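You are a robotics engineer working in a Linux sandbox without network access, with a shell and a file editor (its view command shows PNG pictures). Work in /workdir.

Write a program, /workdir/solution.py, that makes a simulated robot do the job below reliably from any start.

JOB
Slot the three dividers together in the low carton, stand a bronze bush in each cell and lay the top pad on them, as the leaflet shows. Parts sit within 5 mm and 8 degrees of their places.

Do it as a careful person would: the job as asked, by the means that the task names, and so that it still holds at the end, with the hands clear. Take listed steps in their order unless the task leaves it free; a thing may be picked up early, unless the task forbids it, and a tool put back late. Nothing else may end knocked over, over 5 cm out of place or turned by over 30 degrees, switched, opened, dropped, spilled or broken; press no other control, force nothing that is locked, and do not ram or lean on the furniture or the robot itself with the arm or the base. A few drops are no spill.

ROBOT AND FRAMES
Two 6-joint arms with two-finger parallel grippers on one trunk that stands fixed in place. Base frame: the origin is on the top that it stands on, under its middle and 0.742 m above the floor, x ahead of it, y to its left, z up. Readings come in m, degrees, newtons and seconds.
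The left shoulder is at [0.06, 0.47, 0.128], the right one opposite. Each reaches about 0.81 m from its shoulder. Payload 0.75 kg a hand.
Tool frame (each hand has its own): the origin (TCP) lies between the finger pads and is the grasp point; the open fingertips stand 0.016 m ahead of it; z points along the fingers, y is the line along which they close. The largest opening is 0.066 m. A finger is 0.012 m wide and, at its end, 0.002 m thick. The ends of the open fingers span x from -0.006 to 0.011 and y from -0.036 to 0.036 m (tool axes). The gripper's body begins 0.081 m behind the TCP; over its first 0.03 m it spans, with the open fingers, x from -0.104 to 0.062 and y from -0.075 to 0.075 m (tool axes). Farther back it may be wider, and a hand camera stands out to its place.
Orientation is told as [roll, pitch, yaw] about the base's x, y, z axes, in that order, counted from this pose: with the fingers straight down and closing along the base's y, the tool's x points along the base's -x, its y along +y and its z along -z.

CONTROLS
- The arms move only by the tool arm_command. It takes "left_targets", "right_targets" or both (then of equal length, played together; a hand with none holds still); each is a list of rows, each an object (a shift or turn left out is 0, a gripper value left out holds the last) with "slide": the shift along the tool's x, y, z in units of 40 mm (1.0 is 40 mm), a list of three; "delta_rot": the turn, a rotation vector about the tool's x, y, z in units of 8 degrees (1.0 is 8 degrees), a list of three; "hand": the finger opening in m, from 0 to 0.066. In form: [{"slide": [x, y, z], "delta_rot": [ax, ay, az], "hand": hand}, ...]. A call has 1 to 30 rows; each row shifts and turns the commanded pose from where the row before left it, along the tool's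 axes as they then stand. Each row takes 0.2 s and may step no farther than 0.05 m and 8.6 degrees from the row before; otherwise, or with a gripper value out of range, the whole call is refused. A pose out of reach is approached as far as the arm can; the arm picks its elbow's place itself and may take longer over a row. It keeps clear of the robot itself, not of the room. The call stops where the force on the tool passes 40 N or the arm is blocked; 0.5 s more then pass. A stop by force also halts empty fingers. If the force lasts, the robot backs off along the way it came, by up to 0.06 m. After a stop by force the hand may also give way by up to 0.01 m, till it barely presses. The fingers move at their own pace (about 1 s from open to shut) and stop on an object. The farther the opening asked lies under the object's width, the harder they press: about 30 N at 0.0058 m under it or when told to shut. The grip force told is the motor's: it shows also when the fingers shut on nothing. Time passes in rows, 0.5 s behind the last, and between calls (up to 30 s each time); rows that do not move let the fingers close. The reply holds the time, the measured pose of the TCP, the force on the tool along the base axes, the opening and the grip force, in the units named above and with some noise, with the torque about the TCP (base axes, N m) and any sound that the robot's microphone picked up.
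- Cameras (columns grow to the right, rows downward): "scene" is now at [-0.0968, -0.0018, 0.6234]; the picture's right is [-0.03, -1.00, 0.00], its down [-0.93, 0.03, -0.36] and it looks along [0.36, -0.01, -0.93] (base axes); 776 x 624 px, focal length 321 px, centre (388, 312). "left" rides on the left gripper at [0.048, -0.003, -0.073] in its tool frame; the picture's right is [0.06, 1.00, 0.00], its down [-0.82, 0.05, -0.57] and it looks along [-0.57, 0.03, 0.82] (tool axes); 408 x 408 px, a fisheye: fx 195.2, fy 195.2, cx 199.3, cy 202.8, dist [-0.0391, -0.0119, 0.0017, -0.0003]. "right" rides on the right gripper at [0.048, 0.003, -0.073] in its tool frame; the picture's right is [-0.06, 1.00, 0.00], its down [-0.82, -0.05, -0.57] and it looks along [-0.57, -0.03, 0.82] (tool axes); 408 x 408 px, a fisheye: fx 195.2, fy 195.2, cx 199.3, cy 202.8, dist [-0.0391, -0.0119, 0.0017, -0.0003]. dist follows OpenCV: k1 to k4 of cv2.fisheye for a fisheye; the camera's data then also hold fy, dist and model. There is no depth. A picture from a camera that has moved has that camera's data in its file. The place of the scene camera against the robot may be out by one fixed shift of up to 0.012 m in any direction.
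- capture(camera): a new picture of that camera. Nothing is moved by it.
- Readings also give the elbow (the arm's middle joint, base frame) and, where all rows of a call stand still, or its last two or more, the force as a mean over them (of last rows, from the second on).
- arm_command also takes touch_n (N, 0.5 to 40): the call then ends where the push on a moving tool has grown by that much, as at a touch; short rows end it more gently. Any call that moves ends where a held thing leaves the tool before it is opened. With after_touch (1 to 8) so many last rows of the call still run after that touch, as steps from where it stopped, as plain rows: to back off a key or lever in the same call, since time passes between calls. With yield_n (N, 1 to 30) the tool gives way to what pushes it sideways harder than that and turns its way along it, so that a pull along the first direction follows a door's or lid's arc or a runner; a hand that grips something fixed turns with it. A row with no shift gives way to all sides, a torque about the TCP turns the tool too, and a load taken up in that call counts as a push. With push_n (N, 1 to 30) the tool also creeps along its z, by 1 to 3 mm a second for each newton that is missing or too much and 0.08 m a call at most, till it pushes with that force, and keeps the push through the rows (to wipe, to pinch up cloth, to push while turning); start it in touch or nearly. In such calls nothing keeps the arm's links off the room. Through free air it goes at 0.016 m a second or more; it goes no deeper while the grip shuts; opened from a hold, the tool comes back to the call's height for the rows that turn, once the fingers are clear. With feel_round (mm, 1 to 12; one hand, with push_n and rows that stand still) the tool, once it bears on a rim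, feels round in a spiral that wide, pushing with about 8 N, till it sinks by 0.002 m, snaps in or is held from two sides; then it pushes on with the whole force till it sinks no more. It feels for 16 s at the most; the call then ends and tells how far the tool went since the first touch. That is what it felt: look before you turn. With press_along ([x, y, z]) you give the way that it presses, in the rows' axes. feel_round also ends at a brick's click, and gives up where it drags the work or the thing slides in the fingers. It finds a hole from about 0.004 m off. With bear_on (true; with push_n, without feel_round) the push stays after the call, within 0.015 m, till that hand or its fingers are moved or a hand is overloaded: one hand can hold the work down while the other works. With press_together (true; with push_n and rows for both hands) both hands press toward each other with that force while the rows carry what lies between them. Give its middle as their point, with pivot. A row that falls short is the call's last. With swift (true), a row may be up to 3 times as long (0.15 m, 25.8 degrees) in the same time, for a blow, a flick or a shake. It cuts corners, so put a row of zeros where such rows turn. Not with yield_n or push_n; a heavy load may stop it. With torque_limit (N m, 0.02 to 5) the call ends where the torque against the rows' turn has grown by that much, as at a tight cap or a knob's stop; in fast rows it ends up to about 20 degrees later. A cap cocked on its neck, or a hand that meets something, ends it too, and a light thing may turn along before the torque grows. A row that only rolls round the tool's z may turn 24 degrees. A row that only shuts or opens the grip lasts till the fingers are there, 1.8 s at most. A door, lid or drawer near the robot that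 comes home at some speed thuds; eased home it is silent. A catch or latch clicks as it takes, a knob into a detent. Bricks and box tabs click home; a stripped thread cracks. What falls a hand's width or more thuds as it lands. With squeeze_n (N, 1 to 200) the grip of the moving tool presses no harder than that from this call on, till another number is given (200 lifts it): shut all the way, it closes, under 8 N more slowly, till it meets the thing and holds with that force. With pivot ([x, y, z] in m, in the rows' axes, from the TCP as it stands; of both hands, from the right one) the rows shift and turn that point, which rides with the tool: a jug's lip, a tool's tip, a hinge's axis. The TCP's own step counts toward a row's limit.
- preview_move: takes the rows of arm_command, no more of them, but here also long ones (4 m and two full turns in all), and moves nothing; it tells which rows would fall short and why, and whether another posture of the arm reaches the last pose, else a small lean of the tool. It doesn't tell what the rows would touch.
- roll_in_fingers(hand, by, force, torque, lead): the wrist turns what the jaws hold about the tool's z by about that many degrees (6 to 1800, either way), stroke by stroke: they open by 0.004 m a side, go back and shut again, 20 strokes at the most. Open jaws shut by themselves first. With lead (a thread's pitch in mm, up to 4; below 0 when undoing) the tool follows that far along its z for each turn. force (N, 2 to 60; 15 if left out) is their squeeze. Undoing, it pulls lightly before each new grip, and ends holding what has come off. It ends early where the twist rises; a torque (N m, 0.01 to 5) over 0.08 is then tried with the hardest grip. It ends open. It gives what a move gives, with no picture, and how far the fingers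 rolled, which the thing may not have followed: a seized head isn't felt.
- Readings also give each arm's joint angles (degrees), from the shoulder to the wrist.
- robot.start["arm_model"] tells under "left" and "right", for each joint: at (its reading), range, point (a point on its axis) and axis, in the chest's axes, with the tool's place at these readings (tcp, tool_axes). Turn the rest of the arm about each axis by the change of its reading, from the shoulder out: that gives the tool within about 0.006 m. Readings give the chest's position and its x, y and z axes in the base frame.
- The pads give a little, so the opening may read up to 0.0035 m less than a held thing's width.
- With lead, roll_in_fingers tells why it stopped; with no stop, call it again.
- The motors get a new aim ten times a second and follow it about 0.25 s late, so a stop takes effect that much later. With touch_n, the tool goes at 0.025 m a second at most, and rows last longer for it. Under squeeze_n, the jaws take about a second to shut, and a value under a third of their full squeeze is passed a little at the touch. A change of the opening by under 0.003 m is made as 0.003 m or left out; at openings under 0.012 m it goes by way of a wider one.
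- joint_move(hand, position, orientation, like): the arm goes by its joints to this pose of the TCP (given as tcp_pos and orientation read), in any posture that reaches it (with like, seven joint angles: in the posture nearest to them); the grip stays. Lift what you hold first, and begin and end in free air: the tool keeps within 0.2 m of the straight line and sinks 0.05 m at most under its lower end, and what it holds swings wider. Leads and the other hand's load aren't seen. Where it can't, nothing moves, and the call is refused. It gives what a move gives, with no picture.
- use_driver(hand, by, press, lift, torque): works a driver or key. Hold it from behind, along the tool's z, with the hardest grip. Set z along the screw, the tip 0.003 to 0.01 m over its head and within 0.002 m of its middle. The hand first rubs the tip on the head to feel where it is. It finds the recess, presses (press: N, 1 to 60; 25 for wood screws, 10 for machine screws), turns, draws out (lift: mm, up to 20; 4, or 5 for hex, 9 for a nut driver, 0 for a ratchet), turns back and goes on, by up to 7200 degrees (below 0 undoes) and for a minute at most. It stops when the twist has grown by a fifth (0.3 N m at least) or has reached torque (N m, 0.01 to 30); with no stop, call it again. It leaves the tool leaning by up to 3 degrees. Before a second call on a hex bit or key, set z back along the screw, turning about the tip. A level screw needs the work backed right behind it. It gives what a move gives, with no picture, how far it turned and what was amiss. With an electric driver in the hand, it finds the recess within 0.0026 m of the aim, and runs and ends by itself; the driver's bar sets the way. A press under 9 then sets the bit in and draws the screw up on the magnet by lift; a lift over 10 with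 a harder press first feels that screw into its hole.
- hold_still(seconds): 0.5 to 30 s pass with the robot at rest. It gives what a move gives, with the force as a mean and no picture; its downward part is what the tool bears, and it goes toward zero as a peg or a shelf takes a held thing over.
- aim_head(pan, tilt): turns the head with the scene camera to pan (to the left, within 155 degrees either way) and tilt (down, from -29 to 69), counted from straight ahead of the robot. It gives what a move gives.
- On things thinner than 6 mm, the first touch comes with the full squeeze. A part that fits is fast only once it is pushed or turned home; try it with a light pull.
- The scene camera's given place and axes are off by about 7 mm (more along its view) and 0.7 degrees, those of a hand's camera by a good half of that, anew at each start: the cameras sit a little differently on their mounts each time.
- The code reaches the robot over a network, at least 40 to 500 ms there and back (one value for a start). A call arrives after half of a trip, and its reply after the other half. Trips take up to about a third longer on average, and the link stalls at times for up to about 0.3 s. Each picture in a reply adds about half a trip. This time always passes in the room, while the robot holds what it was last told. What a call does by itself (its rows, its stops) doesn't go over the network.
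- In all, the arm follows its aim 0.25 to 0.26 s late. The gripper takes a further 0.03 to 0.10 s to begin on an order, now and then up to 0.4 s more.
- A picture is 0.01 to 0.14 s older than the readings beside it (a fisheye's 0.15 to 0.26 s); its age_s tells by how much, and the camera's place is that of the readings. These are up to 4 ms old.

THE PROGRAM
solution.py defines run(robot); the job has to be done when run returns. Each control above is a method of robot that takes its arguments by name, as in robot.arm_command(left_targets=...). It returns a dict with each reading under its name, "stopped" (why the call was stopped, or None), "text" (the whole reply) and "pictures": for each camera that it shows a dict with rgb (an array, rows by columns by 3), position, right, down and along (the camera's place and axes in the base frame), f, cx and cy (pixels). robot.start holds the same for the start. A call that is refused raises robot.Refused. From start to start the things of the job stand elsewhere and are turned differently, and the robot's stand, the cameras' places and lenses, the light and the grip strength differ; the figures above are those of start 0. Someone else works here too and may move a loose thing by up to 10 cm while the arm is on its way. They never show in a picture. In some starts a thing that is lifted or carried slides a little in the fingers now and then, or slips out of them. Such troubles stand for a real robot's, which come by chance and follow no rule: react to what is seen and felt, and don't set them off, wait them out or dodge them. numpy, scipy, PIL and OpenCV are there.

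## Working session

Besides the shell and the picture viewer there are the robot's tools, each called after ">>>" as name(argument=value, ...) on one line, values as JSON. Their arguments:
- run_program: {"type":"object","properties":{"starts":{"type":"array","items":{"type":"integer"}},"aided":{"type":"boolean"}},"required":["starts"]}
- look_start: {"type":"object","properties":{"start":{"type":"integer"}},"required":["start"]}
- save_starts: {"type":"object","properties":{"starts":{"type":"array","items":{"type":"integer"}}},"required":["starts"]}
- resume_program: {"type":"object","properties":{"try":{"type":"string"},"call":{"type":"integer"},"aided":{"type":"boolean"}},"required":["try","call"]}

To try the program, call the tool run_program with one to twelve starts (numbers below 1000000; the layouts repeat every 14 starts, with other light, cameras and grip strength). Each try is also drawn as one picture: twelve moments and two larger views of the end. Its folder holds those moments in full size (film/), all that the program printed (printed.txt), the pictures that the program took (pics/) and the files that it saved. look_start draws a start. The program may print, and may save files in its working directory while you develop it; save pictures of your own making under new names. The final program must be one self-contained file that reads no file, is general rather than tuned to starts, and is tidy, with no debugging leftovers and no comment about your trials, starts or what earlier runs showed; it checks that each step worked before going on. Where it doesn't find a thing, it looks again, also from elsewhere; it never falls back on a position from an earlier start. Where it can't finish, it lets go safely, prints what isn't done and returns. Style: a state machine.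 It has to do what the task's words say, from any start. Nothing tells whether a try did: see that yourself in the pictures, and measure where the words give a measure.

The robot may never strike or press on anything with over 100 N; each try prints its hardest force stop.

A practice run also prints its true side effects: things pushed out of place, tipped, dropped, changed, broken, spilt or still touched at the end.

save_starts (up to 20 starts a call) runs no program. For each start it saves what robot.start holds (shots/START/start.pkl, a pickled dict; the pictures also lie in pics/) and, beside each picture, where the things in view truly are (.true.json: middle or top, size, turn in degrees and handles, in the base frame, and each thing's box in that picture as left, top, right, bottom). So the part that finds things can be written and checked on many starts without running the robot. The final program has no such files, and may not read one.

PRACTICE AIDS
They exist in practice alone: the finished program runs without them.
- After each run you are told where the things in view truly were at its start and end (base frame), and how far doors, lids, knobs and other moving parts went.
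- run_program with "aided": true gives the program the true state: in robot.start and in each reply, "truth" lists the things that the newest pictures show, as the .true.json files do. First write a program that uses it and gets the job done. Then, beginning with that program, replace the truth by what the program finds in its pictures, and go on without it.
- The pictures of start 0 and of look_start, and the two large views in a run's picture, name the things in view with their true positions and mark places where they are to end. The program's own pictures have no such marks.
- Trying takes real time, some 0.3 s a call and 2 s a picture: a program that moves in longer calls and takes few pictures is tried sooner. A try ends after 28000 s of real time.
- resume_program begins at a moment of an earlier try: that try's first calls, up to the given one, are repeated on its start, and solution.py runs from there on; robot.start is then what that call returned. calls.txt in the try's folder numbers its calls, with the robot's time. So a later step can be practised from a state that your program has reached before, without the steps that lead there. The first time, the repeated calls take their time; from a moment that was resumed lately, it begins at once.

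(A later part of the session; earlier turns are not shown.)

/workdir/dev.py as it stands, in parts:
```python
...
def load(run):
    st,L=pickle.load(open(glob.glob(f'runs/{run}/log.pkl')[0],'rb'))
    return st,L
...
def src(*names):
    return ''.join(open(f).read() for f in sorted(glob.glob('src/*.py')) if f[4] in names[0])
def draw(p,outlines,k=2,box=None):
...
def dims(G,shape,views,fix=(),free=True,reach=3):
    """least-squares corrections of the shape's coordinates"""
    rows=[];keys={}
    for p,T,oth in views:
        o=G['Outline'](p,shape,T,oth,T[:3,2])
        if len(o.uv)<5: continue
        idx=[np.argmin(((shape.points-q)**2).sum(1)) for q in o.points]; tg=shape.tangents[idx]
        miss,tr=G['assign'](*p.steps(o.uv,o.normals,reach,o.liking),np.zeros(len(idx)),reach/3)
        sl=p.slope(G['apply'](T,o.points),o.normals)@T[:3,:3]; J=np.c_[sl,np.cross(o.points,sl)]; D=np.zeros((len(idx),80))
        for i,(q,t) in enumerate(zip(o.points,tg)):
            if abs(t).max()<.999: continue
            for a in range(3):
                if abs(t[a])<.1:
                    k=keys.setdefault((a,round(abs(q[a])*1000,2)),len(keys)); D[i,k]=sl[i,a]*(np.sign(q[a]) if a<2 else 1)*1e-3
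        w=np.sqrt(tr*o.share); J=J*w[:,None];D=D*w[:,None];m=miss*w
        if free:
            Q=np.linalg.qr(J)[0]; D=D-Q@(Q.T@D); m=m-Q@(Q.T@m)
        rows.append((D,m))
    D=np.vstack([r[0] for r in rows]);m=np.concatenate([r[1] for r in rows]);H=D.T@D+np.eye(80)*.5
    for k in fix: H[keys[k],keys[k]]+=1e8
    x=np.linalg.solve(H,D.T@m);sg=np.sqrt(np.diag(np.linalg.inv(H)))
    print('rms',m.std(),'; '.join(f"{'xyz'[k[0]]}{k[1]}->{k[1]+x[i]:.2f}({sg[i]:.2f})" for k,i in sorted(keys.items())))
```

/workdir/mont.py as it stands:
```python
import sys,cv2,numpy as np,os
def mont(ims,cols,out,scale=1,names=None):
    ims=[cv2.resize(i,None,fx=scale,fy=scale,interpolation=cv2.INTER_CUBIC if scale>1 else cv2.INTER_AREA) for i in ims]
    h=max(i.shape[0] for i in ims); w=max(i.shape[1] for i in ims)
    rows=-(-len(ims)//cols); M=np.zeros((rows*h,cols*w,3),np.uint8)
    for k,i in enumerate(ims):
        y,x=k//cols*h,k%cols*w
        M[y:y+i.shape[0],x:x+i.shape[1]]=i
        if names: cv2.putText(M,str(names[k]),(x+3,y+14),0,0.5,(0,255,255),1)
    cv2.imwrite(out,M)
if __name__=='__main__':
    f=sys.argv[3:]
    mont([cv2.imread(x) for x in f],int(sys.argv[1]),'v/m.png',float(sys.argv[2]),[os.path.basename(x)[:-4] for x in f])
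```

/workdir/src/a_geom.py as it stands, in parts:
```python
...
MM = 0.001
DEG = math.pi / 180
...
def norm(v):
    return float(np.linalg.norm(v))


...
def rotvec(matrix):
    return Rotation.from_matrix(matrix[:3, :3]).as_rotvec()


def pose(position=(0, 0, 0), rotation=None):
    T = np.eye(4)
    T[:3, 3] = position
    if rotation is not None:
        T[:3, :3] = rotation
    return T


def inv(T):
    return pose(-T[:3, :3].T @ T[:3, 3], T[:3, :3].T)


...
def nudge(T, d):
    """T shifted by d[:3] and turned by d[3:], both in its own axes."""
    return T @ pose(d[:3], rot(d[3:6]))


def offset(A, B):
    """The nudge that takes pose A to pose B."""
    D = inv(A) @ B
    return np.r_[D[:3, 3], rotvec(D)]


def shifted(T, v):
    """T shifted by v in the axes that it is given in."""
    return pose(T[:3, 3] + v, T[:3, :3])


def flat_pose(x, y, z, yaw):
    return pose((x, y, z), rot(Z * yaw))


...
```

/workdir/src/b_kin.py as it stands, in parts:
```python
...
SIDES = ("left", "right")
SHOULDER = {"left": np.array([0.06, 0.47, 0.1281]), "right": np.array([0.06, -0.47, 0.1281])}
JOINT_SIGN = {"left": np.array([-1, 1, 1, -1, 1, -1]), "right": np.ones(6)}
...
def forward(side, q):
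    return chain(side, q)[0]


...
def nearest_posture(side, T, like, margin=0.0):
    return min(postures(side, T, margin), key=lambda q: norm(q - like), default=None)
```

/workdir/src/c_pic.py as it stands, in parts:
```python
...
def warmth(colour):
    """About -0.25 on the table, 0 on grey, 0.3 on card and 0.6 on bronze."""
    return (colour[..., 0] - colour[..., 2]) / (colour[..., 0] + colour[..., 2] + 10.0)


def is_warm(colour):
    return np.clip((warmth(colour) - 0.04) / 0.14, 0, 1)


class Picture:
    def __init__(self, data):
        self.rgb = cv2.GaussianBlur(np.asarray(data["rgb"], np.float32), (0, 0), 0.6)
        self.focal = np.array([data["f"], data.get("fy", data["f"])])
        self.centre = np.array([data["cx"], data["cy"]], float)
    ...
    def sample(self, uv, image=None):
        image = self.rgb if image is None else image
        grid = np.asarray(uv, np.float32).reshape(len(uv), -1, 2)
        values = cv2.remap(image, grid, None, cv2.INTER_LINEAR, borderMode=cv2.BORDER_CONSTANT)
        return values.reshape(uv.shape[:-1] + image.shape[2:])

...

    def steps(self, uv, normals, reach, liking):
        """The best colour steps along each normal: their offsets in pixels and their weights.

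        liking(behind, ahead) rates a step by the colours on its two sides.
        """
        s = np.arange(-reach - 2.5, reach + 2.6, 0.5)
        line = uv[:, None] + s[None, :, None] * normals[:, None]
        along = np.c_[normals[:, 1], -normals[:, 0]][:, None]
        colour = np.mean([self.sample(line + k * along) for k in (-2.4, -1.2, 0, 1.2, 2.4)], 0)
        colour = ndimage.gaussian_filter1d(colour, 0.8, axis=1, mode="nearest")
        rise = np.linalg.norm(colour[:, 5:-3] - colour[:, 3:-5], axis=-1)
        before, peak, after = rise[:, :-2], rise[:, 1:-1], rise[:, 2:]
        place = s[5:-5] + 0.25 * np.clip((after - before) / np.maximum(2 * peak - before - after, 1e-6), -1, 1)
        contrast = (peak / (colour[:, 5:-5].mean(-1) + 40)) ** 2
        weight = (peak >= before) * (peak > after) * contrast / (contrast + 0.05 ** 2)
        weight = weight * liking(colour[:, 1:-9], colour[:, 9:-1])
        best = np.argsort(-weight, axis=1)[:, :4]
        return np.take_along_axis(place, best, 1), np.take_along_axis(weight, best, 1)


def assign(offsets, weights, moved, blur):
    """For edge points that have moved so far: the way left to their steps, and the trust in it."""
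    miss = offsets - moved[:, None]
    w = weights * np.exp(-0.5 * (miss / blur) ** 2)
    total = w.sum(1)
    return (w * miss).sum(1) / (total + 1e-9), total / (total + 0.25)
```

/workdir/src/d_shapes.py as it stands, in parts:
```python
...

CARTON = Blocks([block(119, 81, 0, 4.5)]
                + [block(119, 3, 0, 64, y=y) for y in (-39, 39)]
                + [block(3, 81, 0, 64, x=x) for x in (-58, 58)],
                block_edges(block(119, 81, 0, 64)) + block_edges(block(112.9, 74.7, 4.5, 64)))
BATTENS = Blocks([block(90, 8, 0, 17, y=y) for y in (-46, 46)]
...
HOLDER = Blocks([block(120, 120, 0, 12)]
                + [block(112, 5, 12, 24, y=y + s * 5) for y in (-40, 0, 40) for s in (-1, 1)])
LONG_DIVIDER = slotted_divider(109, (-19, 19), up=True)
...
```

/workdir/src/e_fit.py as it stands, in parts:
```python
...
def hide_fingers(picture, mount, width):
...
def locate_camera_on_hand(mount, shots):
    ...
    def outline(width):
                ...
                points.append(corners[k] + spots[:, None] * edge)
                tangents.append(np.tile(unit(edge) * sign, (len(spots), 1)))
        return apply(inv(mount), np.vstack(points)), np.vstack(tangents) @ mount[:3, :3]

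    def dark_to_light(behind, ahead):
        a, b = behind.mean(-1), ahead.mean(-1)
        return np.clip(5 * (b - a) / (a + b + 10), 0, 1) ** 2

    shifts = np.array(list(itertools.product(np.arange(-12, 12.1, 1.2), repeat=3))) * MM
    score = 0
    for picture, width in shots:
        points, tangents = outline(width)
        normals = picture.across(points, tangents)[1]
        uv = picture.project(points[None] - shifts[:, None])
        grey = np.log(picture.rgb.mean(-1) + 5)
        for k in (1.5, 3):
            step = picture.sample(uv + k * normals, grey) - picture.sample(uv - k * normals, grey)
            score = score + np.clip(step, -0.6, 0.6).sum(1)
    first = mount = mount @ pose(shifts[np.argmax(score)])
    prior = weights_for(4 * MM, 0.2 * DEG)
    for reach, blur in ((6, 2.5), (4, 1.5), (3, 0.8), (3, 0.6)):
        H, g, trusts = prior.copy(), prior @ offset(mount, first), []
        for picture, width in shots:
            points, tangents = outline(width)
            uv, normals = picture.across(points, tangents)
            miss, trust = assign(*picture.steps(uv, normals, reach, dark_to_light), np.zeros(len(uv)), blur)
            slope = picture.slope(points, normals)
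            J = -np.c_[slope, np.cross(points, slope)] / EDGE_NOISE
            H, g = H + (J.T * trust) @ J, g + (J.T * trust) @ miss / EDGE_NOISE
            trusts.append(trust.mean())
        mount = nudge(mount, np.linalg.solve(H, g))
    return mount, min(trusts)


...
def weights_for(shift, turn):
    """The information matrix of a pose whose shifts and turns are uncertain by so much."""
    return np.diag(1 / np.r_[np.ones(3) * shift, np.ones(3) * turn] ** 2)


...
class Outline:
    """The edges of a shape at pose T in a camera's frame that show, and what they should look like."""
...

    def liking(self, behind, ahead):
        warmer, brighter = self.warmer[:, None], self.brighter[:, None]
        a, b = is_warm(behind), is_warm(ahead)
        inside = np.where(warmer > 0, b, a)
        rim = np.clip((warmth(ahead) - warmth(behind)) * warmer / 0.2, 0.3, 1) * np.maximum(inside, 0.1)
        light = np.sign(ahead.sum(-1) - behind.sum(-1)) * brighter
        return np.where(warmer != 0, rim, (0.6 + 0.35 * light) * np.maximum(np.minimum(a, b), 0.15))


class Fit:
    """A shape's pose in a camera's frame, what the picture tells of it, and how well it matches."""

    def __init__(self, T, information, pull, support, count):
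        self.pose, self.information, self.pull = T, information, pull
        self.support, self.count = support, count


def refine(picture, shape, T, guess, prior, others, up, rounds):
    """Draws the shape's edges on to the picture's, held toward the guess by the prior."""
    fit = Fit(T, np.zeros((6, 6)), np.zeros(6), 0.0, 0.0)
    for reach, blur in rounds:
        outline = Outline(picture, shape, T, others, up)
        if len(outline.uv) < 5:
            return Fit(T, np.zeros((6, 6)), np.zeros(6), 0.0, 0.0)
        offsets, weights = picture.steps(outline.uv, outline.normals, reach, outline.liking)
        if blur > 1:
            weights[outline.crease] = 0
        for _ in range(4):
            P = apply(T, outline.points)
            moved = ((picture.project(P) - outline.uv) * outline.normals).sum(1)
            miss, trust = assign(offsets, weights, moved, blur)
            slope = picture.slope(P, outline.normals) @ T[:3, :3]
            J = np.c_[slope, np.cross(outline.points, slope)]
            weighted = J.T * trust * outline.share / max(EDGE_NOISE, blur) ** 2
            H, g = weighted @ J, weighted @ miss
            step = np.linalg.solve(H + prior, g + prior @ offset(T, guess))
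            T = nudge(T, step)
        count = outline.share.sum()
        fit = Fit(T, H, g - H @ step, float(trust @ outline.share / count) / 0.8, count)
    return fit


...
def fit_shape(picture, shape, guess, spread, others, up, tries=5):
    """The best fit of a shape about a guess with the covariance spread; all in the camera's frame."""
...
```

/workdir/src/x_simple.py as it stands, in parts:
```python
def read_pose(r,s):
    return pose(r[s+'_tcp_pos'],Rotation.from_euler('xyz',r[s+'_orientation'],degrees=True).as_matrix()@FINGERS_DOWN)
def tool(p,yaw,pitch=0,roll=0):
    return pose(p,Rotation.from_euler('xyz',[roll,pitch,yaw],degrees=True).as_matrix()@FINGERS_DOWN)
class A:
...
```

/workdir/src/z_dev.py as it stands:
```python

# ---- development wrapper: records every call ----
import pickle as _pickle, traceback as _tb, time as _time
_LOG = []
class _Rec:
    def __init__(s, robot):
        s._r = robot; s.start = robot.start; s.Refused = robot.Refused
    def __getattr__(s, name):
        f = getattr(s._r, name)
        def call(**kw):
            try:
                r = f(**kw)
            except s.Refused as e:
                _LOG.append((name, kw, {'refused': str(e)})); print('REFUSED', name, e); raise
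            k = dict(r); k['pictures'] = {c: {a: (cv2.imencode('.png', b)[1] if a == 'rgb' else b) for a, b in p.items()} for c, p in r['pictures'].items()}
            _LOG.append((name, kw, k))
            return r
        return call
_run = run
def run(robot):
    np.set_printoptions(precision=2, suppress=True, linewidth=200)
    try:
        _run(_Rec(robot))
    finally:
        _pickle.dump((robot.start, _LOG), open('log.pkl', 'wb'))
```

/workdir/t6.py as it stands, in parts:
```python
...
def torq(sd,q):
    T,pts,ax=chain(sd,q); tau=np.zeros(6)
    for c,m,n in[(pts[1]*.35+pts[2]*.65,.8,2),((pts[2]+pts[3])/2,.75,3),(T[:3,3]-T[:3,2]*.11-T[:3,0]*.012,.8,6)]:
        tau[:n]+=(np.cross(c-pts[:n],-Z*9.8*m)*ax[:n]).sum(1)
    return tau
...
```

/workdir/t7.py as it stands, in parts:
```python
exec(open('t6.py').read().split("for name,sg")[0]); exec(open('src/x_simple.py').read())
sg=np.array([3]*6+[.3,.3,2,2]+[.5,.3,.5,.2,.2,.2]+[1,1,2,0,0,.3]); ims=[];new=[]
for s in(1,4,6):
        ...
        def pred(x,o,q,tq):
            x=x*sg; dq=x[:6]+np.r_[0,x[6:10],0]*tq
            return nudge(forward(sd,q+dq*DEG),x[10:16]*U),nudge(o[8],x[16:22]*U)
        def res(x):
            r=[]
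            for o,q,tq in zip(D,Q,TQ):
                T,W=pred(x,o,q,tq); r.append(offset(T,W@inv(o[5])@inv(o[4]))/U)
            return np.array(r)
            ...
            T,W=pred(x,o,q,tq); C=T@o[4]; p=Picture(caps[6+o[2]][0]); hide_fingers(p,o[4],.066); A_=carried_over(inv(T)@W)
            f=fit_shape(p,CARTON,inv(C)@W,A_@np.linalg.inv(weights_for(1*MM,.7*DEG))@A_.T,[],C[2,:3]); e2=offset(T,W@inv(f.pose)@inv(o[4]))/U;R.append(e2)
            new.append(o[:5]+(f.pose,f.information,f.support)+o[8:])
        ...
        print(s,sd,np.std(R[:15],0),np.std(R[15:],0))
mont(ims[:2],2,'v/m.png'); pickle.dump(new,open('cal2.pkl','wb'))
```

View /workdir/v/m.png

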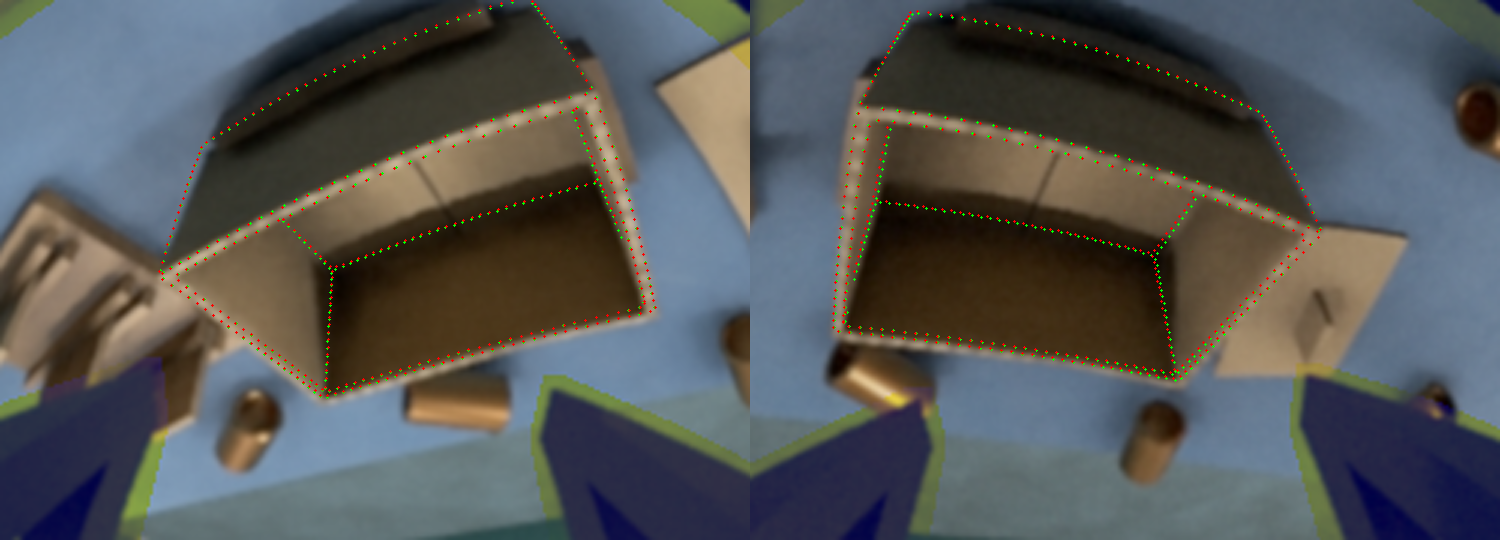

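```bash
cd /workdir; python3 - <<'E'
s=open('src/c_pic.py').read()
a=s.index("    def steps(self"); b=s.index("def assign(")
s=s[:a]+'''    def profiles(self, uv, normals, reach):
        """The colours along each normal, every half pixel, a little farther than reach both ways."""
        s = np.arange(-reach - 2.5, reach + 2.6, 0.5)
        line = uv[:, None] + s[None, :, None] * normals[:, None]
        along = np.c_[normals[:, 1], -normals[:, 0]][:, None]
        colour = np.mean([self.sample(line + k * along) for k in (-2.4, -1.2, 0, 1.2, 2.4)], 0)
        return Profiles(ndimage.gaussian_filter1d(colour, 0.8, axis=1, mode="nearest"), s)


class Profiles:
    def __init__(self, colour, places):
        self.places = places[5:-5]
        self.behind, self.ahead = colour[:, 1:-9], colour[:, 9:-1]
        self.change = colour[:, 5:-3] - colour[:, 3:-5]
        self.level = colour[:, 5:-5].mean(-1) + 40

    def steps(self, rise, liking):
        """The best peaks of rise along each profile: their offsets in pixels and their weights."""
        before, peak, after = rise[:, :-2], rise[:, 1:-1], rise[:, 2:]
        place = self.places + 0.25 * np.clip((after - before) / np.maximum(2 * peak - before - after, 1e-6), -1, 1)
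        contrast = (np.maximum(peak, 0) / self.level) ** 2
        weight = (peak >= before) * (peak > after) * liking * contrast / (contrast + 0.05 ** 2)
        best = np.argsort(-weight, axis=1)[:, :3]
        return np.take_along_axis(place, best, 1), np.take_along_axis(weight, best, 1)


'''+s[b:]
s=s.replace('''def is_warm(colour):
    return np.clip((warmth(colour) - 0.04) / 0.14, 0, 1)
''','''def is_warm(colour):
    return np.clip((warmth(colour) + 0.02) / 0.16, 0, 1)


def blueness(colour):
    """About zero on card and bronze however they are lit, and high on the table."""
    return colour[..., 2] - 0.6 * colour[..., 0]
''')
open('src/c_pic.py','w').write(s)
s=open('src/e_fit.py').read()
a=s.index("    def liking(self"); b=s.index("class Fit:")
s=s[:a]+'''    def steps(self, picture, reach):
        """The steps in the picture that each point may belong to: offsets and weights."""
        seen = picture.profiles(self.uv, self.normals, reach)
        warmer, brighter = self.warmer[:, None], self.brighter[:, None]
        behind, ahead = is_warm(seen.behind), is_warm(seen.ahead)
        rim = np.clip((warmth(seen.ahead) - warmth(seen.behind)) * warmer / 0.15, 0, 1)
        rim *= np.maximum(np.where(warmer > 0, ahead, behind), 0.3)
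        light = np.sign(seen.change[:, 1:-1].sum(-1)) * brighter
        inner = np.where(warmer != 0, 0.15, 0.6 + 0.35 * light) * np.minimum(behind, ahead)
        inner += 0.1 * (warmer == 0) * np.maximum(behind, ahead)
        return map(np.hstack, zip(seen.steps(-1.6 * warmer * blueness(seen.change), rim),
                                  seen.steps(np.linalg.norm(seen.change, axis=-1), inner)))


'''+s[b:]
s=s.replace("picture.steps(outline.uv, outline.normals, reach, outline.liking)","outline.steps(picture, reach)")
a=s.index("    def dark_to_light"); b=s.index("    shifts = np.array(list")
s=s[:a]+s[b:]
s=s.replace("""            miss, trust = assign(*picture.steps(uv, normals, reach, dark_to_light), np.zeros(len(uv)), blur)
""","""            seen = picture.profiles(uv, normals, reach)
            dark, light = seen.behind.mean(-1), seen.ahead.mean(-1)
            steps = seen.steps(seen.change.sum(-1), np.clip(5 * (light - dark) / (light + dark + 10), 0, 1) ** 2)
            miss, trust = assign(*steps, np.zeros(len(uv)), blur)
""")
open('src/e_fit.py','w').write(s)
s=open('dev.py').read().replace("*p.steps(o.uv,o.normals,reach,o.liking)","*o.steps(p,reach)");open('dev.py','w').write(s)
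s=open('t4.py').read().replace("A_.T,[],C[2,:3])","A_.T,[],C[2,:3]); f=refine(p,CARTON,f.pose,f.pose,np.eye(6),[(BATTENS,f.pose)],C[2,:3],((3,.8),(3,.6)))");open('t4.py','w').write(s)
s=open('t7.py').read().replace("A_.T,[],C[2,:3])","A_.T,[(BATTENS,inv(C)@W)],C[2,:3])")
s=s.replace("ims=[];new=[]","ims=[];new=[];hv=[]").replace("mont(ims[:2]","""        tr=[t for t in st['truth'] if t['name']=='divider holder'][0]; H=flat_pose(*tr['centre'][:2],tr['foot_top_z'][0]+(x*sg)[18]*MM,tr['yaw']*DEG)
        for pc,r in caps[6:]:
            T=read_pose(r,sd)
            if norm(T[:2,3]-H[:2,3])<.08:
                q=np.delete(r[sd+'_joint angles'],2)*DEG*JOINT_SIGN[sd]; C=pred(x,o,q,torq(sd,q))[0]@o[4]; p=Picture(pc); hide_fingers(p,o[4],.066); hv.append((p,inv(C)@H,s,T,q,o[4],H))
pickle.dump(hv,open('hv.pkl','wb'))
if ims: mont(ims[:2]""").replace("; pickle.dump(new","\npickle.dump(new")
open('t7.py','w').write(s)
E
python3 t4.py | tail -3; python3 t7.py
cat > t8.py <<'E'
from dev import *
exec(src('abcde')); U=np.r_[[MM]*3,[DEG]*3]
hv=pickle.load(open('hv.pkl','rb')); ims=[];V=[];VL=[];VS=[];res=[]
def divs(T): return [(sh,T@pose((0,y,HOLDER_FLOOR))) for sh,y in((LONG_DIVIDER,-.04),(SHORT_DIVIDER,0),(SHORT_DIVIDER,.04))]
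for k,(p,T,*rest) in enumerate(hv):
    f=fit_shape(p,HOLDER,T,np.linalg.inv(weights_for(1.5*MM,.5*DEG)),divs(T),T[:3,2]); d=divs(f.pose); V.append((p,f.pose,d)); res.append((f.pose,*rest))
    fs=[fit_shape(p,*d[i],np.linalg.inv(weights_for(.5*MM,.5*DEG)),[(HOLDER,f.pose)]+d[:i]+d[i+1:],T[:3,2]) for i in range(3)]
    if k%3==0: print(k,offset(T,f.pose)/U,round(f.support,2),[round(g.support,2) for g in fs],offset(d[0][1],fs[0].pose)/U)
    VL.append((p,fs[0].pose,[(HOLDER,f.pose)]+d[1:])); VS+=[(p,fs[i].pose,[(HOLDER,f.pose)]+d[:i]+d[i+1:]) for i in(1,2)]
    if k in(15,21,27,33): ims.append(draw(p,[Outline(p,HOLDER,f.pose,d,T[:3,2]).uv[::2]]+[Outline(p,*d[i],[(HOLDER,f.pose)]+d[:i]+d[i+1:],T[:3,2]) for i in range(3)],4,(100,10,310,170)))
dims(globals(),HOLDER,V,fix=[(0,60),(2,12)]);dims(globals(),LONG_DIVIDER,VL,fix=[(0,54.5),(2,48)]);dims(globals(),SHORT_DIVIDER,VS,fix=[(0,35.5),(2,48)])
mont(ims,2,'v/m.png')
E
python3 t8.py
```

```text
0.8210250322929384
rms 0.29911930937822434 x56.45->56.33(0.01); x59.5->59.50(0.00); y37.35->37.15(0.01); y40.5->40.43(0.01); z0.0->0.27(0.42); z4.5->5.78(0.08); z64.0->64.00(0.00)
rms 0.55619669716381 x45.0->45.36(0.11); x61.5->61.32(0.05); x69.5->69.87(0.03); y25.5->25.44(0.05); y42.0->41.72(0.07); y50.0->50.55(0.03); z0.0->2.12(0.29); z17.0->17.34(0.12)
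1 left 11 [-0.26  5.06  2.1   1.72  0.39 -0.98] [ 0.67  0.19 -0.06 -0.32 -0.07 -0.06] 0.65 233 0.76 234
1 left [0.42 0.18 0.27 0.28 0.32 0.08] [0.29 0.16 0.19 0.05 0.11 0.04]
1 right 10 [-0.62 -6.04  2.13 -2.19  0.35  1.29] [ 0.66 -0.39 -0.49  0.03  0.08  0.43] 0.62 236 0.78 207
1 right [0.4  0.36 0.32 0.18 0.26 0.15] [0.23 0.13 0.22 0.08 0.08 0.04]
4 left [0.23 0.3  0.29 0.21 0.25 0.08] [0.16 0.12 0.14 0.04 0.21 0.03]
4 right [0.29 0.21 0.34 0.1  0.22 0.1 ] [0.21 0.2  0.11 0.09 0.08 0.05]
6 left 11 [ 3.12 -0.05  1.53 -0.79 -3.47  0.3 ] [ 0.19 -0.41 -1.22 -0.41 -1.01 -0.27] 0.66 228 0.75 202
6 left [0.42 0.33 0.38 0.27 0.36 0.14] [0.27 0.17 0.23 0.05 0.31 0.1 ]
6 right [0.24 0.35 0.46 0.09 0.23 0.11] [0.16 0.12 0.15 0.1  0.14 0.09]
0 [ 0.05 -3.83  1.54  0.58 -0.06  0.49] 0.79 [0.91, 0.8, 0.86] [ 0.41 -0.18  0.24  0.16  0.25 -0.02]
3 [ 1.89 -4.15  2.05  0.24  0.24  0.43] 0.68 [0.9, 0.77, 0.89] [-0.38  0.    0.26 -0.04 -0.24 -0.01]
6 [ 0.78 -4.71  1.88 -0.03  0.33  0.28] 0.63 [0.86, 0.71, 0.55] [-0.3  -0.16  0.17  0.15 -0.22 -0.06]
9 [-0.44 -4.47  1.61  0.14  0.23  0.32] 0.76 [0.78, 0.85, 0.87] [0.34 0.03 0.21 0.01 0.22 0.16]
12 [ 1.83 -1.01  1.13  0.25 -0.16  0.31] 0.76 [0.94, 0.76, 0.84] [ 0.25 -0.22  0.14  0.19  0.06  0.02]
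15 [ 3.32 -0.43  1.48 -0.06  0.11  0.28] 0.76 [0.9, 0.81, 0.71] [-0.01 -0.15  0.12  0.07 -0.04  0.01]
18 [ 2.05 -1.16  1.63  0.27  0.09  0.22] 0.81 [0.83, 0.81, 0.93] [-0.2   0.05 -0.01 -0.15 -0.18 -0.02]
21 [ 1.71 -1.04  0.82  0.25  0.04  0.17] 0.75 [0.73, 0.85, 0.89] [ 0.4   0.14  0.19 -0.11  0.27  0.19]
24 [ 0.51  0.06  0.86  0.38 -0.17  0.04] 0.73 [0.92, 0.81, 0.86] [ 0.15 -0.12  0.12  0.06  0.   -0.09]
27 [ 1.01 -0.8   0.34  0.12  0.01 -0.1 ] 0.77 [0.91, 0.83, 0.89] [-0.14 -0.05  0.22  0.06 -0.13 -0.05]
30 [-0.03 -0.19  0.75  0.07  0.1  -0.09] 0.71 [0.83, 0.92, 0.89] [-0.23 -0.02  0.09  0.   -0.22 -0.06]
33 [-0.81 -0.86 -0.12 -0.    0.07 -0.18] 0.81 [0.78, 0.9, 0.89] [ 0.24  0.1   0.2  -0.    0.17  0.13]
rms 0.31723887317778815 x56.0->55.49(0.08); x60.0->60.00(0.00); y2.5->2.69(0.04); y7.5->7.97(0.04); y32.5->32.06(0.05); y37.5->37.29(0.07); y42.5->42.72(0.08); y47.5->47.97(0.08); y60.0->59.95(0.06); z0.0->2.19(0.53); z12.0->12.00(0.00); z24.0->23.65(0.14)
rms 0.23047792113845297 x14.0->13.96(0.13); x16.5->16.47(0.08); x21.5->21.60(0.08); x24.0->24.34(0.14); x54.5->54.50(0.00); y2.0->2.02(0.02); z24.0->23.58(0.42); z43.0->42.16(0.45); z48.0->48.00(0.00)
rms 0.19539482212671094 x2.5->2.30(0.11); x5.0->5.03(1.28); x35.5->35.50(0.00); y2.0->2.09(0.02); z0.0->-0.26(1.34); z5.0->5.41(1.23); z24.0->24.20(0.54); z48.0->48.00(0.00)
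```

View /workdir/v/m.png

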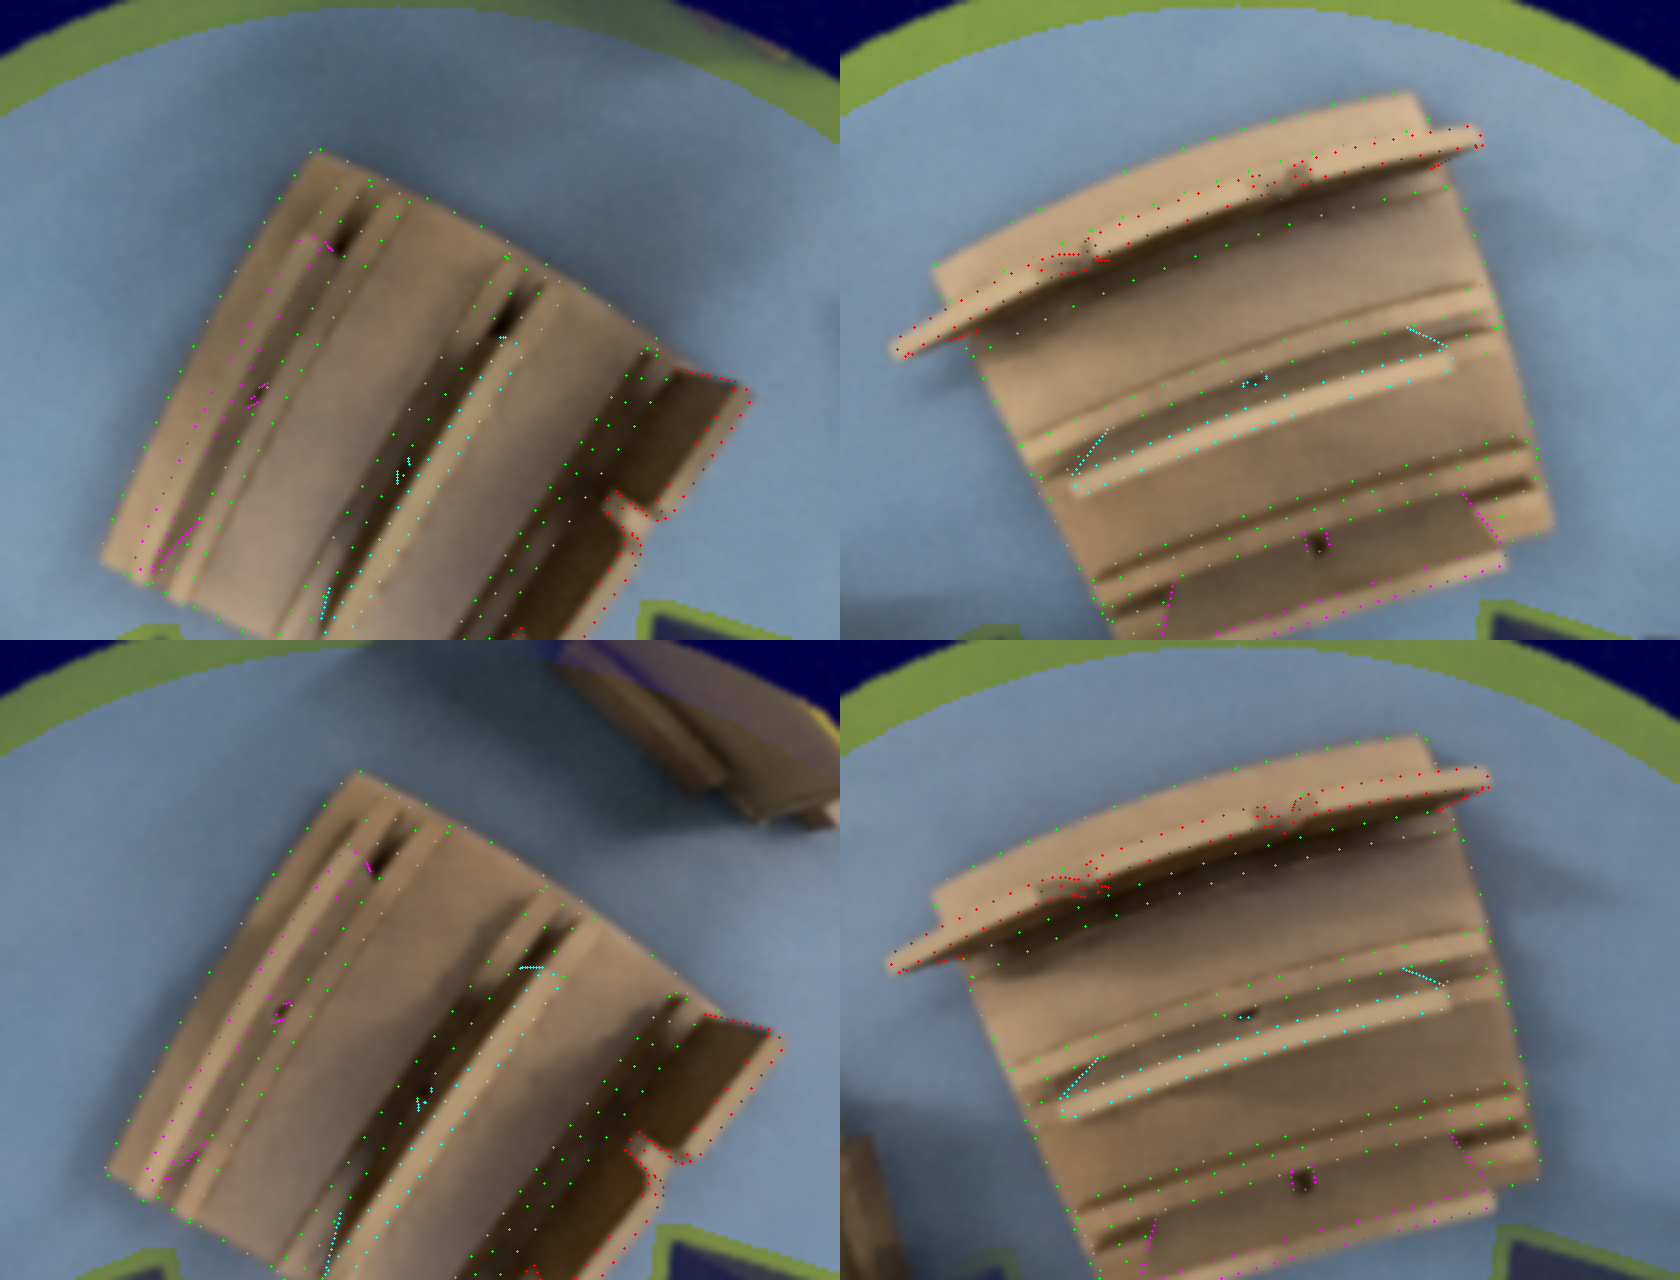

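```bash
cd /workdir; sed -i 's/block(119, 81, 0, 4.5)\]/block(119, 81, 0, 6)]/; s/block(112.9, 74.7, 4.5, 64)/block(112.7, 74.5, 6, 64)/; s/block(112, 5, 12, 24, y=y + s \* 5)/block(111, 5.2, 12, 24, y=y + s * 5.3)/' src/d_shapes.py; python3 t7.py >/dev/null; echo "pickle.dump(res,open('hv2.pkl','wb'))" >> t8.py; python3 t8.py > /dev/null
cat > t9.py <<'E'
exec(open('t6.py').read().split("for name,sg")[0]); exec(open('src/x_simple.py').read())
out=pickle.load(open('cal2.pkl','rb')); hv=pickle.load(open('hv2.pkl','rb'))
D=[]
for o in out:
    if o[2]<15 or o[2]%4==0:
        q=nearest_posture(o[1],o[3],np.array([0,0,0,0,1,0])); D.append(((1,4,6).index(o[0]),SIDES.index(o[1]),0,q,torq(o[1],q),o[4],o[5],o[8]))
for P,s,T,q,m,H in hv:
    q=nearest_posture('right',T,q); D.append(((1,4,6).index(s),1,1,q,torq('right',q),m,P,H))
def go(name,sag,asag,base,tool):
    sa=np.array([2]*6+[asag*.1,asag*.1,asag,asag]+tool+[base]*3+[base*.05]*2+[0]); so=np.array([.3,.3,.3,0,0,.3]); sg=np.r_[np.tile(sa,6),np.tile(so,6),np.array([.5,.5,3,3])*sag]
    def res(x):
        x=x*sg;A=x[:132].reshape(3,2,22);O=x[132:168].reshape(3,2,6);r=[]
        for s,a,ob,q,tq,m,P,W in D:
            p=A[s,a]; dq=p[:6]+np.r_[0,p[6:10]+x[168:],0]*tq; S=pose(SHOULDER[SIDES[a]])
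            T=nudge(S,p[16:22]*U)@inv(S)@nudge(forward(SIDES[a],q+dq*DEG),p[10:16]*U)
            r.append(offset(T,nudge(W,O[s,ob]*U)@inv(P)@inv(m))/U)
        return np.array(r)
    x=np.zeros(len(sg)); w=np.array([.25,.25,.25,.2,.2,.1]); r0=res(x); J=np.array([((res(np.eye(len(x))[i]*.01)-r0)/.01/w).ravel() if sg[i] else np.zeros(r0.size) for i in range(len(x))]).T
    for it in range(6):
        r=(res(x)/w).ravel(); k=1/(1+(r/2)**2) if it>1 else np.ones(len(r)); H=(J.T*k)@J+np.eye(len(x)); x-=np.linalg.solve(H,(J.T*k)@r+x)
    r=res(x); print(name,'rms',r.std(0),'-2logE',round((4*np.log1p((r/w/2)**2)).sum()+x@x+np.linalg.slogdet(H)[1]),'sag',(x*sg)[168:]); return (x*sg)[:132].reshape(6,22)
t0=[.4,.3,.3,.2,.2,.15]
go('j',0,0,0,t0);go('j+sag',1,0,0,t0);go('j+sag+asag',1,.7,0,t0);A=go('j+sag+base',1,0,5,t0);print(A[:,np.r_[0:6,10:21]]);A=go('j+sag+tool',1,0,0,[3,3,3,1,1,1]);print(A[:,np.r_[0:6,10:16]]);A=go('all',1,.7,5,[3,3,3,1,1,1]);print(A)
E
python3 t9.py
cat > t10.py <<'E'
from dev import *
exec(src('ab')+open('src/x_simple.py').read())
for s in(1,6):
  st,L=load(f'004_start{s}')
  for sd in SIDES[1:]:
    cmd=read_pose(st,sd); k=0;qp=None
    for n,kw,r in L:
        if n=='joint_move' and kw['hand']==sd: cmd=read_pose({'a_tcp_pos':kw['position'],'a_orientation':kw['orientation']},'a')
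        elif n=='arm_command' and sd+'_targets' in kw:
            for row in kw[sd+'_targets']: cmd=nudge(cmd,np.r_[np.array(row['slide'])*.04,np.array(row.get('delta_rot',[0,0,0]))*8*DEG])
        else: continue
        q=np.delete(r[sd+'_joint angles'],2)*DEG*JOINT_SIGN[sd]; qc=nearest_posture(sd,cmd,q);k+=1
        if qp is not None and (16<k<41 if s==1 else 30<k<41): print(s,k,'dcmd',((qc-qp)/DEG).round(1),'lag',((q-qc)/DEG).round(2))
        qp=qc
E
python3 t10.py
```

```text
j rms [0.59 0.61 0.63 0.3  0.26 0.13] -2logE 2291 sag [0. 0. 0. 0.]
j+sag rms [0.61 0.62 0.44 0.29 0.27 0.14] -2logE 2172 sag [ 0.04 -0.45  0.56  0.36]
j+sag+asag rms [0.58 0.62 0.42 0.3  0.27 0.14] -2logE 2178 sag [ 0.04 -0.42  0.53  0.31]
j+sag+base rms [0.51 0.36 0.33 0.17 0.28 0.11] -2logE 1809 sag [-0.01 -0.18  0.41  0.44]
[[ -0.33   1.09   0.88   1.7   -4.01  -1.05  -0.02   0.2   -0.54   0.11  -0.14  -0.01 -13.64  -0.33   5.51  -0.12  -0.26]
 [  0.35  -0.41   0.8   -1.19  -2.74   4.12  -0.23  -0.47  -0.3   -0.48   0.03   0.02 -10.35   0.99  -0.79   0.03   0.34]
 [  0.16   0.7    1.09  -0.87  -0.25  -0.51  -0.08  -0.16  -0.33  -0.12  -0.07  -0.     2.67   1.93   6.54  -0.12  -0.2 ]
 [ -0.87   0.08   0.41   3.02  -0.57  -1.9   -0.16  -0.41  -0.91  -0.41  -0.46  -0.01  -1.8   -3.26   3.13   0.13   0.23]
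 [ -0.63   0.89   0.63   0.89   0.52  -1.38  -0.47  -0.09  -0.41   0.06   0.11  -0.01   5.54  -0.11   5.45  -0.13  -0.09]
 [ -0.95  -0.61   0.75   2.21  -0.89  -1.56  -0.37  -0.28  -0.57  -0.26   0.02  -0.01  -4.04  -1.51   2.61  -0.03   0.42]]
j+sag+tool rms [0.59 0.58 0.41 0.3  0.26 0.13] -2logE 2120 sag [ 0.04 -0.49  0.21 -0.07]
[[-2.18 -0.26  2.59  1.92 -3.78 -2.63 -0.12  0.57 -3.12  0.05 -0.1  -0.66]
 [ 1.44 -1.02  2.52 -0.99 -3.    3.88 -0.06 -0.62 -0.58 -0.57 -0.01  0.97]
 [ 0.55 -0.37  2.16 -0.68  0.36 -0.19  0.08 -0.38 -2.17 -0.11 -0.09 -0.05]
 [-0.87 -0.77  1.86  3.17 -0.34 -1.61  0.03 -0.26 -2.54 -0.51 -0.59 -0.4 ]
 [-0.01  0.39  1.23  0.95  1.   -0.92 -0.37 -0.24 -3.52  0.06  0.18 -0.23]
 [-0.55 -1.17  2.07  2.48 -0.69 -1.29 -0.28 -0.18 -1.89 -0.38 -0.03 -0.32]]
all rms [0.5  0.29 0.32 0.16 0.24 0.1 ] -2logE 1775 sag [-0.02 -0.3  -0.63 -0.37]
[[ -0.33   2.01   0.1    1.5   -3.49  -0.8   -0.06   0.04  -0.13   0.07   0.29   0.27  -3.94   0.08  -0.09  -0.2  -13.99   2.9    1.52   0.01  -0.37   0.  ]
 [  0.29  -0.34   1.38  -1.19  -2.62   3.26  -0.01  -0.1    0.16   0.03   0.03  -0.53  -2.71  -0.52   0.13   0.81 -10.91   0.98  -3.54  -0.12   0.35   0.  ]
 [  0.09   0.75   1.03  -0.87   0.11  -0.42   0.     0.03   0.1    0.01   0.21  -0.2   -3.04  -0.13  -0.03  -0.11   3.14   2.28   2.49  -0.07  -0.2    0.  ]
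 [ -0.89  -0.38   0.58   3.02  -0.08  -1.48   0.04  -0.02  -0.17   0.07   0.2   -0.45  -3.9   -0.44  -0.44  -0.37  -2.1   -2.92  -2.54   0.01   0.24   0.  ]
 [ -0.72   1.37   0.37   0.84   0.88  -1.19  -0.03   0.03   0.06  -0.34  -0.21  -0.09  -3.9    0.06   0.23  -0.3    6.39   1.27   1.1   -0.08  -0.13   0.  ]
 [ -0.92  -1.32   0.93   2.16  -0.47  -1.22   0.06   0.02  -0.05   0.14  -0.05  -0.28  -3.07  -0.27   0.06  -0.3   -3.92  -0.82  -2.38  -0.18   0.49   0.  ]]
1 17 dcmd [  0.4   0.7  -3.    0.    2.2 -44.6] lag [-0.23  0.69  0.88  0.   -0.07  0.37]
1 18 dcmd [ -3.4 -24.5  48.5   6.4 -43.1  39. ] lag [ 0.31  1.73  0.29 -0.25  0.32 -0.21]
1 19 dcmd [ -4.7 -12.5  24.5  21.5 -28.2 -22.5] lag [ 0.1   1.47  0.36  0.01  0.39 -0.08]
1 20 dcmd [ 10.2   5.8 -14.7 -41.7  16.6  68. ] lag [-0.14  0.16  0.88  0.34  0.42 -0.61]
1 21 dcmd [  7.6   7.  -10.8 -14.5  17.3  40.5] lag [-0.19  0.06  1.46  0.18 -0.29 -0.36]
1 22 dcmd [-10.9  17.9 -30.8  28.4  27.1 -81.1] lag [ 0.15  0.29  1.3   0.   -0.39  0.35]
1 23 dcmd [ 0.  0.  0.  0. -0.  0.] lag [ 0.15  0.29  1.3   0.   -0.39  0.35]
1 24 dcmd [ 0.5 -0.4  0.5 -0.5  0.5  0.5] lag [-0.15  0.54  0.9  -0.1  -0.19 -0.15]
1 25 dcmd [ 0.5 -0.3  0.5 -0.5  0.5  0.5] lag [-0.25  0.89  0.4   0.1  -0.09 -0.35]
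1 26 dcmd [ 0.5 -0.4  0.5 -0.5  0.5  0.5] lag [-0.15  1.24  0.4  -0.1  -0.09 -0.25]
1 27 dcmd [ 0.5 -0.3  0.5 -0.5  0.5  0.5] lag [-0.25  1.59  0.5   0.1  -0.19 -0.55]
1 28 dcmd [-0.2  0.2 -0.3  0.2 -0.2 -0.2] lag [ 0.    1.41  0.65 -0.15  0.26 -0.3 ]
1 29 dcmd [-0.3  0.2 -0.2  0.2 -0.2 -0.3] lag [ 0.25  1.24  0.8  -0.3   0.31 -0.05]
1 30 dcmd [-0.2  0.2 -0.2  0.2 -0.3 -0.2] lag [ 0.3   1.06  1.05 -0.25 -0.14  0.2 ]
1 31 dcmd [-0.2  0.2 -0.3  0.2 -0.2 -0.3] lag [0.15 0.89 0.6  0.   0.51 0.15]
1 32 dcmd [-0.5  0.3 -0.5  0.5 -0.5 -0.5] lag [ 0.25  0.64  0.6  -0.1   0.51  0.35]
1 33 dcmd [-0.5  0.4 -0.5  0.5 -0.5 -0.5] lag [ 0.25  0.79  0.2  -0.2   0.71  0.45]
1 34 dcmd [-0.5  0.3 -0.5  0.5 -0.5 -0.5] lag [ 0.25  0.64  0.6  -0.2   0.31  0.45]
1 35 dcmd [-0.5  0.4 -0.5  0.5 -0.5 -0.5] lag [ 0.25  0.69  0.6  -0.2   0.31  0.15]
1 36 dcmd [-0.5  0.4 -0.5  0.5 -0.5 -0.5] lag [ 0.15  0.84  0.4  -0.2   0.61  0.15]
1 37 dcmd [-0.5  0.3 -0.5  0.5 -0.5 -0.5] lag [ 0.15  1.09 -0.1  -0.1   1.01  0.35]
1 38 dcmd [ 0.2 -0.2  0.3 -0.2  0.2  0.3] lag [-0.1   1.16  0.45  0.15 -0.14  0.1 ]
1 39 dcmd [ 0.3 -0.2  0.3 -0.2  0.2  0.2] lag [-0.25  1.34  0.3   0.1   0.41 -0.15]
1 40 dcmd [ 0.2 -0.2  0.2 -0.2  0.3  0.3] lag [-0.3   1.51  0.45  0.05 -0.24 -0.3 ]
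6 31 dcmd [-0.2  0.2 -0.2  0.2 -0.3 -0.3] lag [-0.01  1.09  0.82 -0.05  0.31  0.19]
6 32 dcmd [-0.3  0.2 -0.2  0.3 -0.2 -0.2] lag [ 0.24  0.92  1.07 -0.3   0.16  0.44]
6 33 dcmd [-0.2  0.2 -0.2  0.2 -0.3 -0.2] lag [ 0.39  0.74  0.92 -0.15  0.21  0.49]
6 34 dcmd [-0.2  0.2 -0.3  0.2 -0.2 -0.3] lag [ 0.34  0.57  0.87 -0.1   0.36  0.24]
6 35 dcmd [-0.5  0.4 -0.5  0.5 -0.5 -0.5] lag [ 0.44  0.32  0.77 -0.2   0.36  0.14]
6 36 dcmd [-0.5  0.3 -0.5  0.5 -0.5 -0.5] lag [ 0.64  0.37  0.77 -0.3   0.56  0.54]
6 37 dcmd [-0.5  0.4 -0.5  0.5 -0.5 -0.5] lag [ 0.44  0.32  0.97 -0.2   0.06  0.54]
6 38 dcmd [-0.5  0.4 -0.5  0.5 -0.5 -0.5] lag [ 0.34  0.27  1.17 -0.3   0.16  0.34]
6 39 dcmd [-0.5  0.4 -0.5  0.5 -0.5 -0.5] lag [ 0.24  0.32  0.97 -0.2   0.16  0.34]
6 40 dcmd [-0.5  0.3 -0.5  0.5 -0.5 -0.5] lag [ 0.34  0.17  1.07 -0.2   0.36  0.24]
```

```bash
cd /workdir
cat > src/x_pos.py <<'E'
def run(robot):
    rng=np.random.default_rng(1); s='right'; a=A(robot,s); A(robot,'left').go(tool([0.3,0.42,0.25],-12))
    U=np.r_[[MM]*3,[DEG]*3]
    def err(r,T):
        M=read_pose(r,s); return np.r_[M[:3,3]-T[:3,3],rotvec(M@inv(T))]/U
    def f(e): return '['+' '.join(f'{v:.1f}' for v in e[:3])+f'|{norm(e[3:]):.1f}]'
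    def path(Ts,**kw):
        rows=[]
        for T in Ts:
            d=offset(a.cmd,T); a.cmd=T; rows.append({'slide':list(d[:3]/.04),'delta_rot':list(d[3:]/DEG/8)})
        return robot.arm_command(right_targets=rows,**kw)
    def Q(T): return nearest_posture(s,T,np.array([0,0,0,0,1,0]))
    for mode in ('hold','iter','iter','iter','dith','dith','dith','dith2','dith2','dith2'):
        a.go(tool([0.2,-0.1,0.2],70))
        T=tool(np.array([0.16,0.0,0.15])+rng.uniform(-.02,.02,3),90); r=a.go(T); out=[f(err(r,T))]
        for k in range(7):
            if mode=='hold': r=a.go(T,hold=0)
            elif mode=='iter': r=a.go(nudge(a.cmd,0.7*offset(read_pose(r,s),T)),hold=1)
            else:
                C=nudge(a.cmd,(0.8 if k else 0)*offset(read_pose(r,s),T)); q=Q(C)
                amp=np.array([.5,1.1,-1.1,.6,.8,.8])*DEG
                r=path([forward(s,q+amp*v) for v in ((1.5,-1.2,1,-.8,.6,-.4,.2,0,0) if mode=='dith' else (1.2,1.2,-1,-1,.8,.8,-.65,-.65,.5,.5,-.4,-.4,.3,.3,-.2,-.2,0,0))])
            out.append(f(err(r,T)))
        print(mode,' '.join(out))
        if mode!='hold':
            out=[]
            for k in range(8):
                T=shifted(T,-Z*.005); r=a.go(shifted(a.cmd,-Z*.005),step=.002,hold=0); out.append(f(err(r,T)))
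            print('   down',' '.join(out))
E
cat src/a_geom.py src/b_kin.py src/x_simple.py src/x_pos.py src/z_dev.py > solution.py
```

```text
(no output)
```

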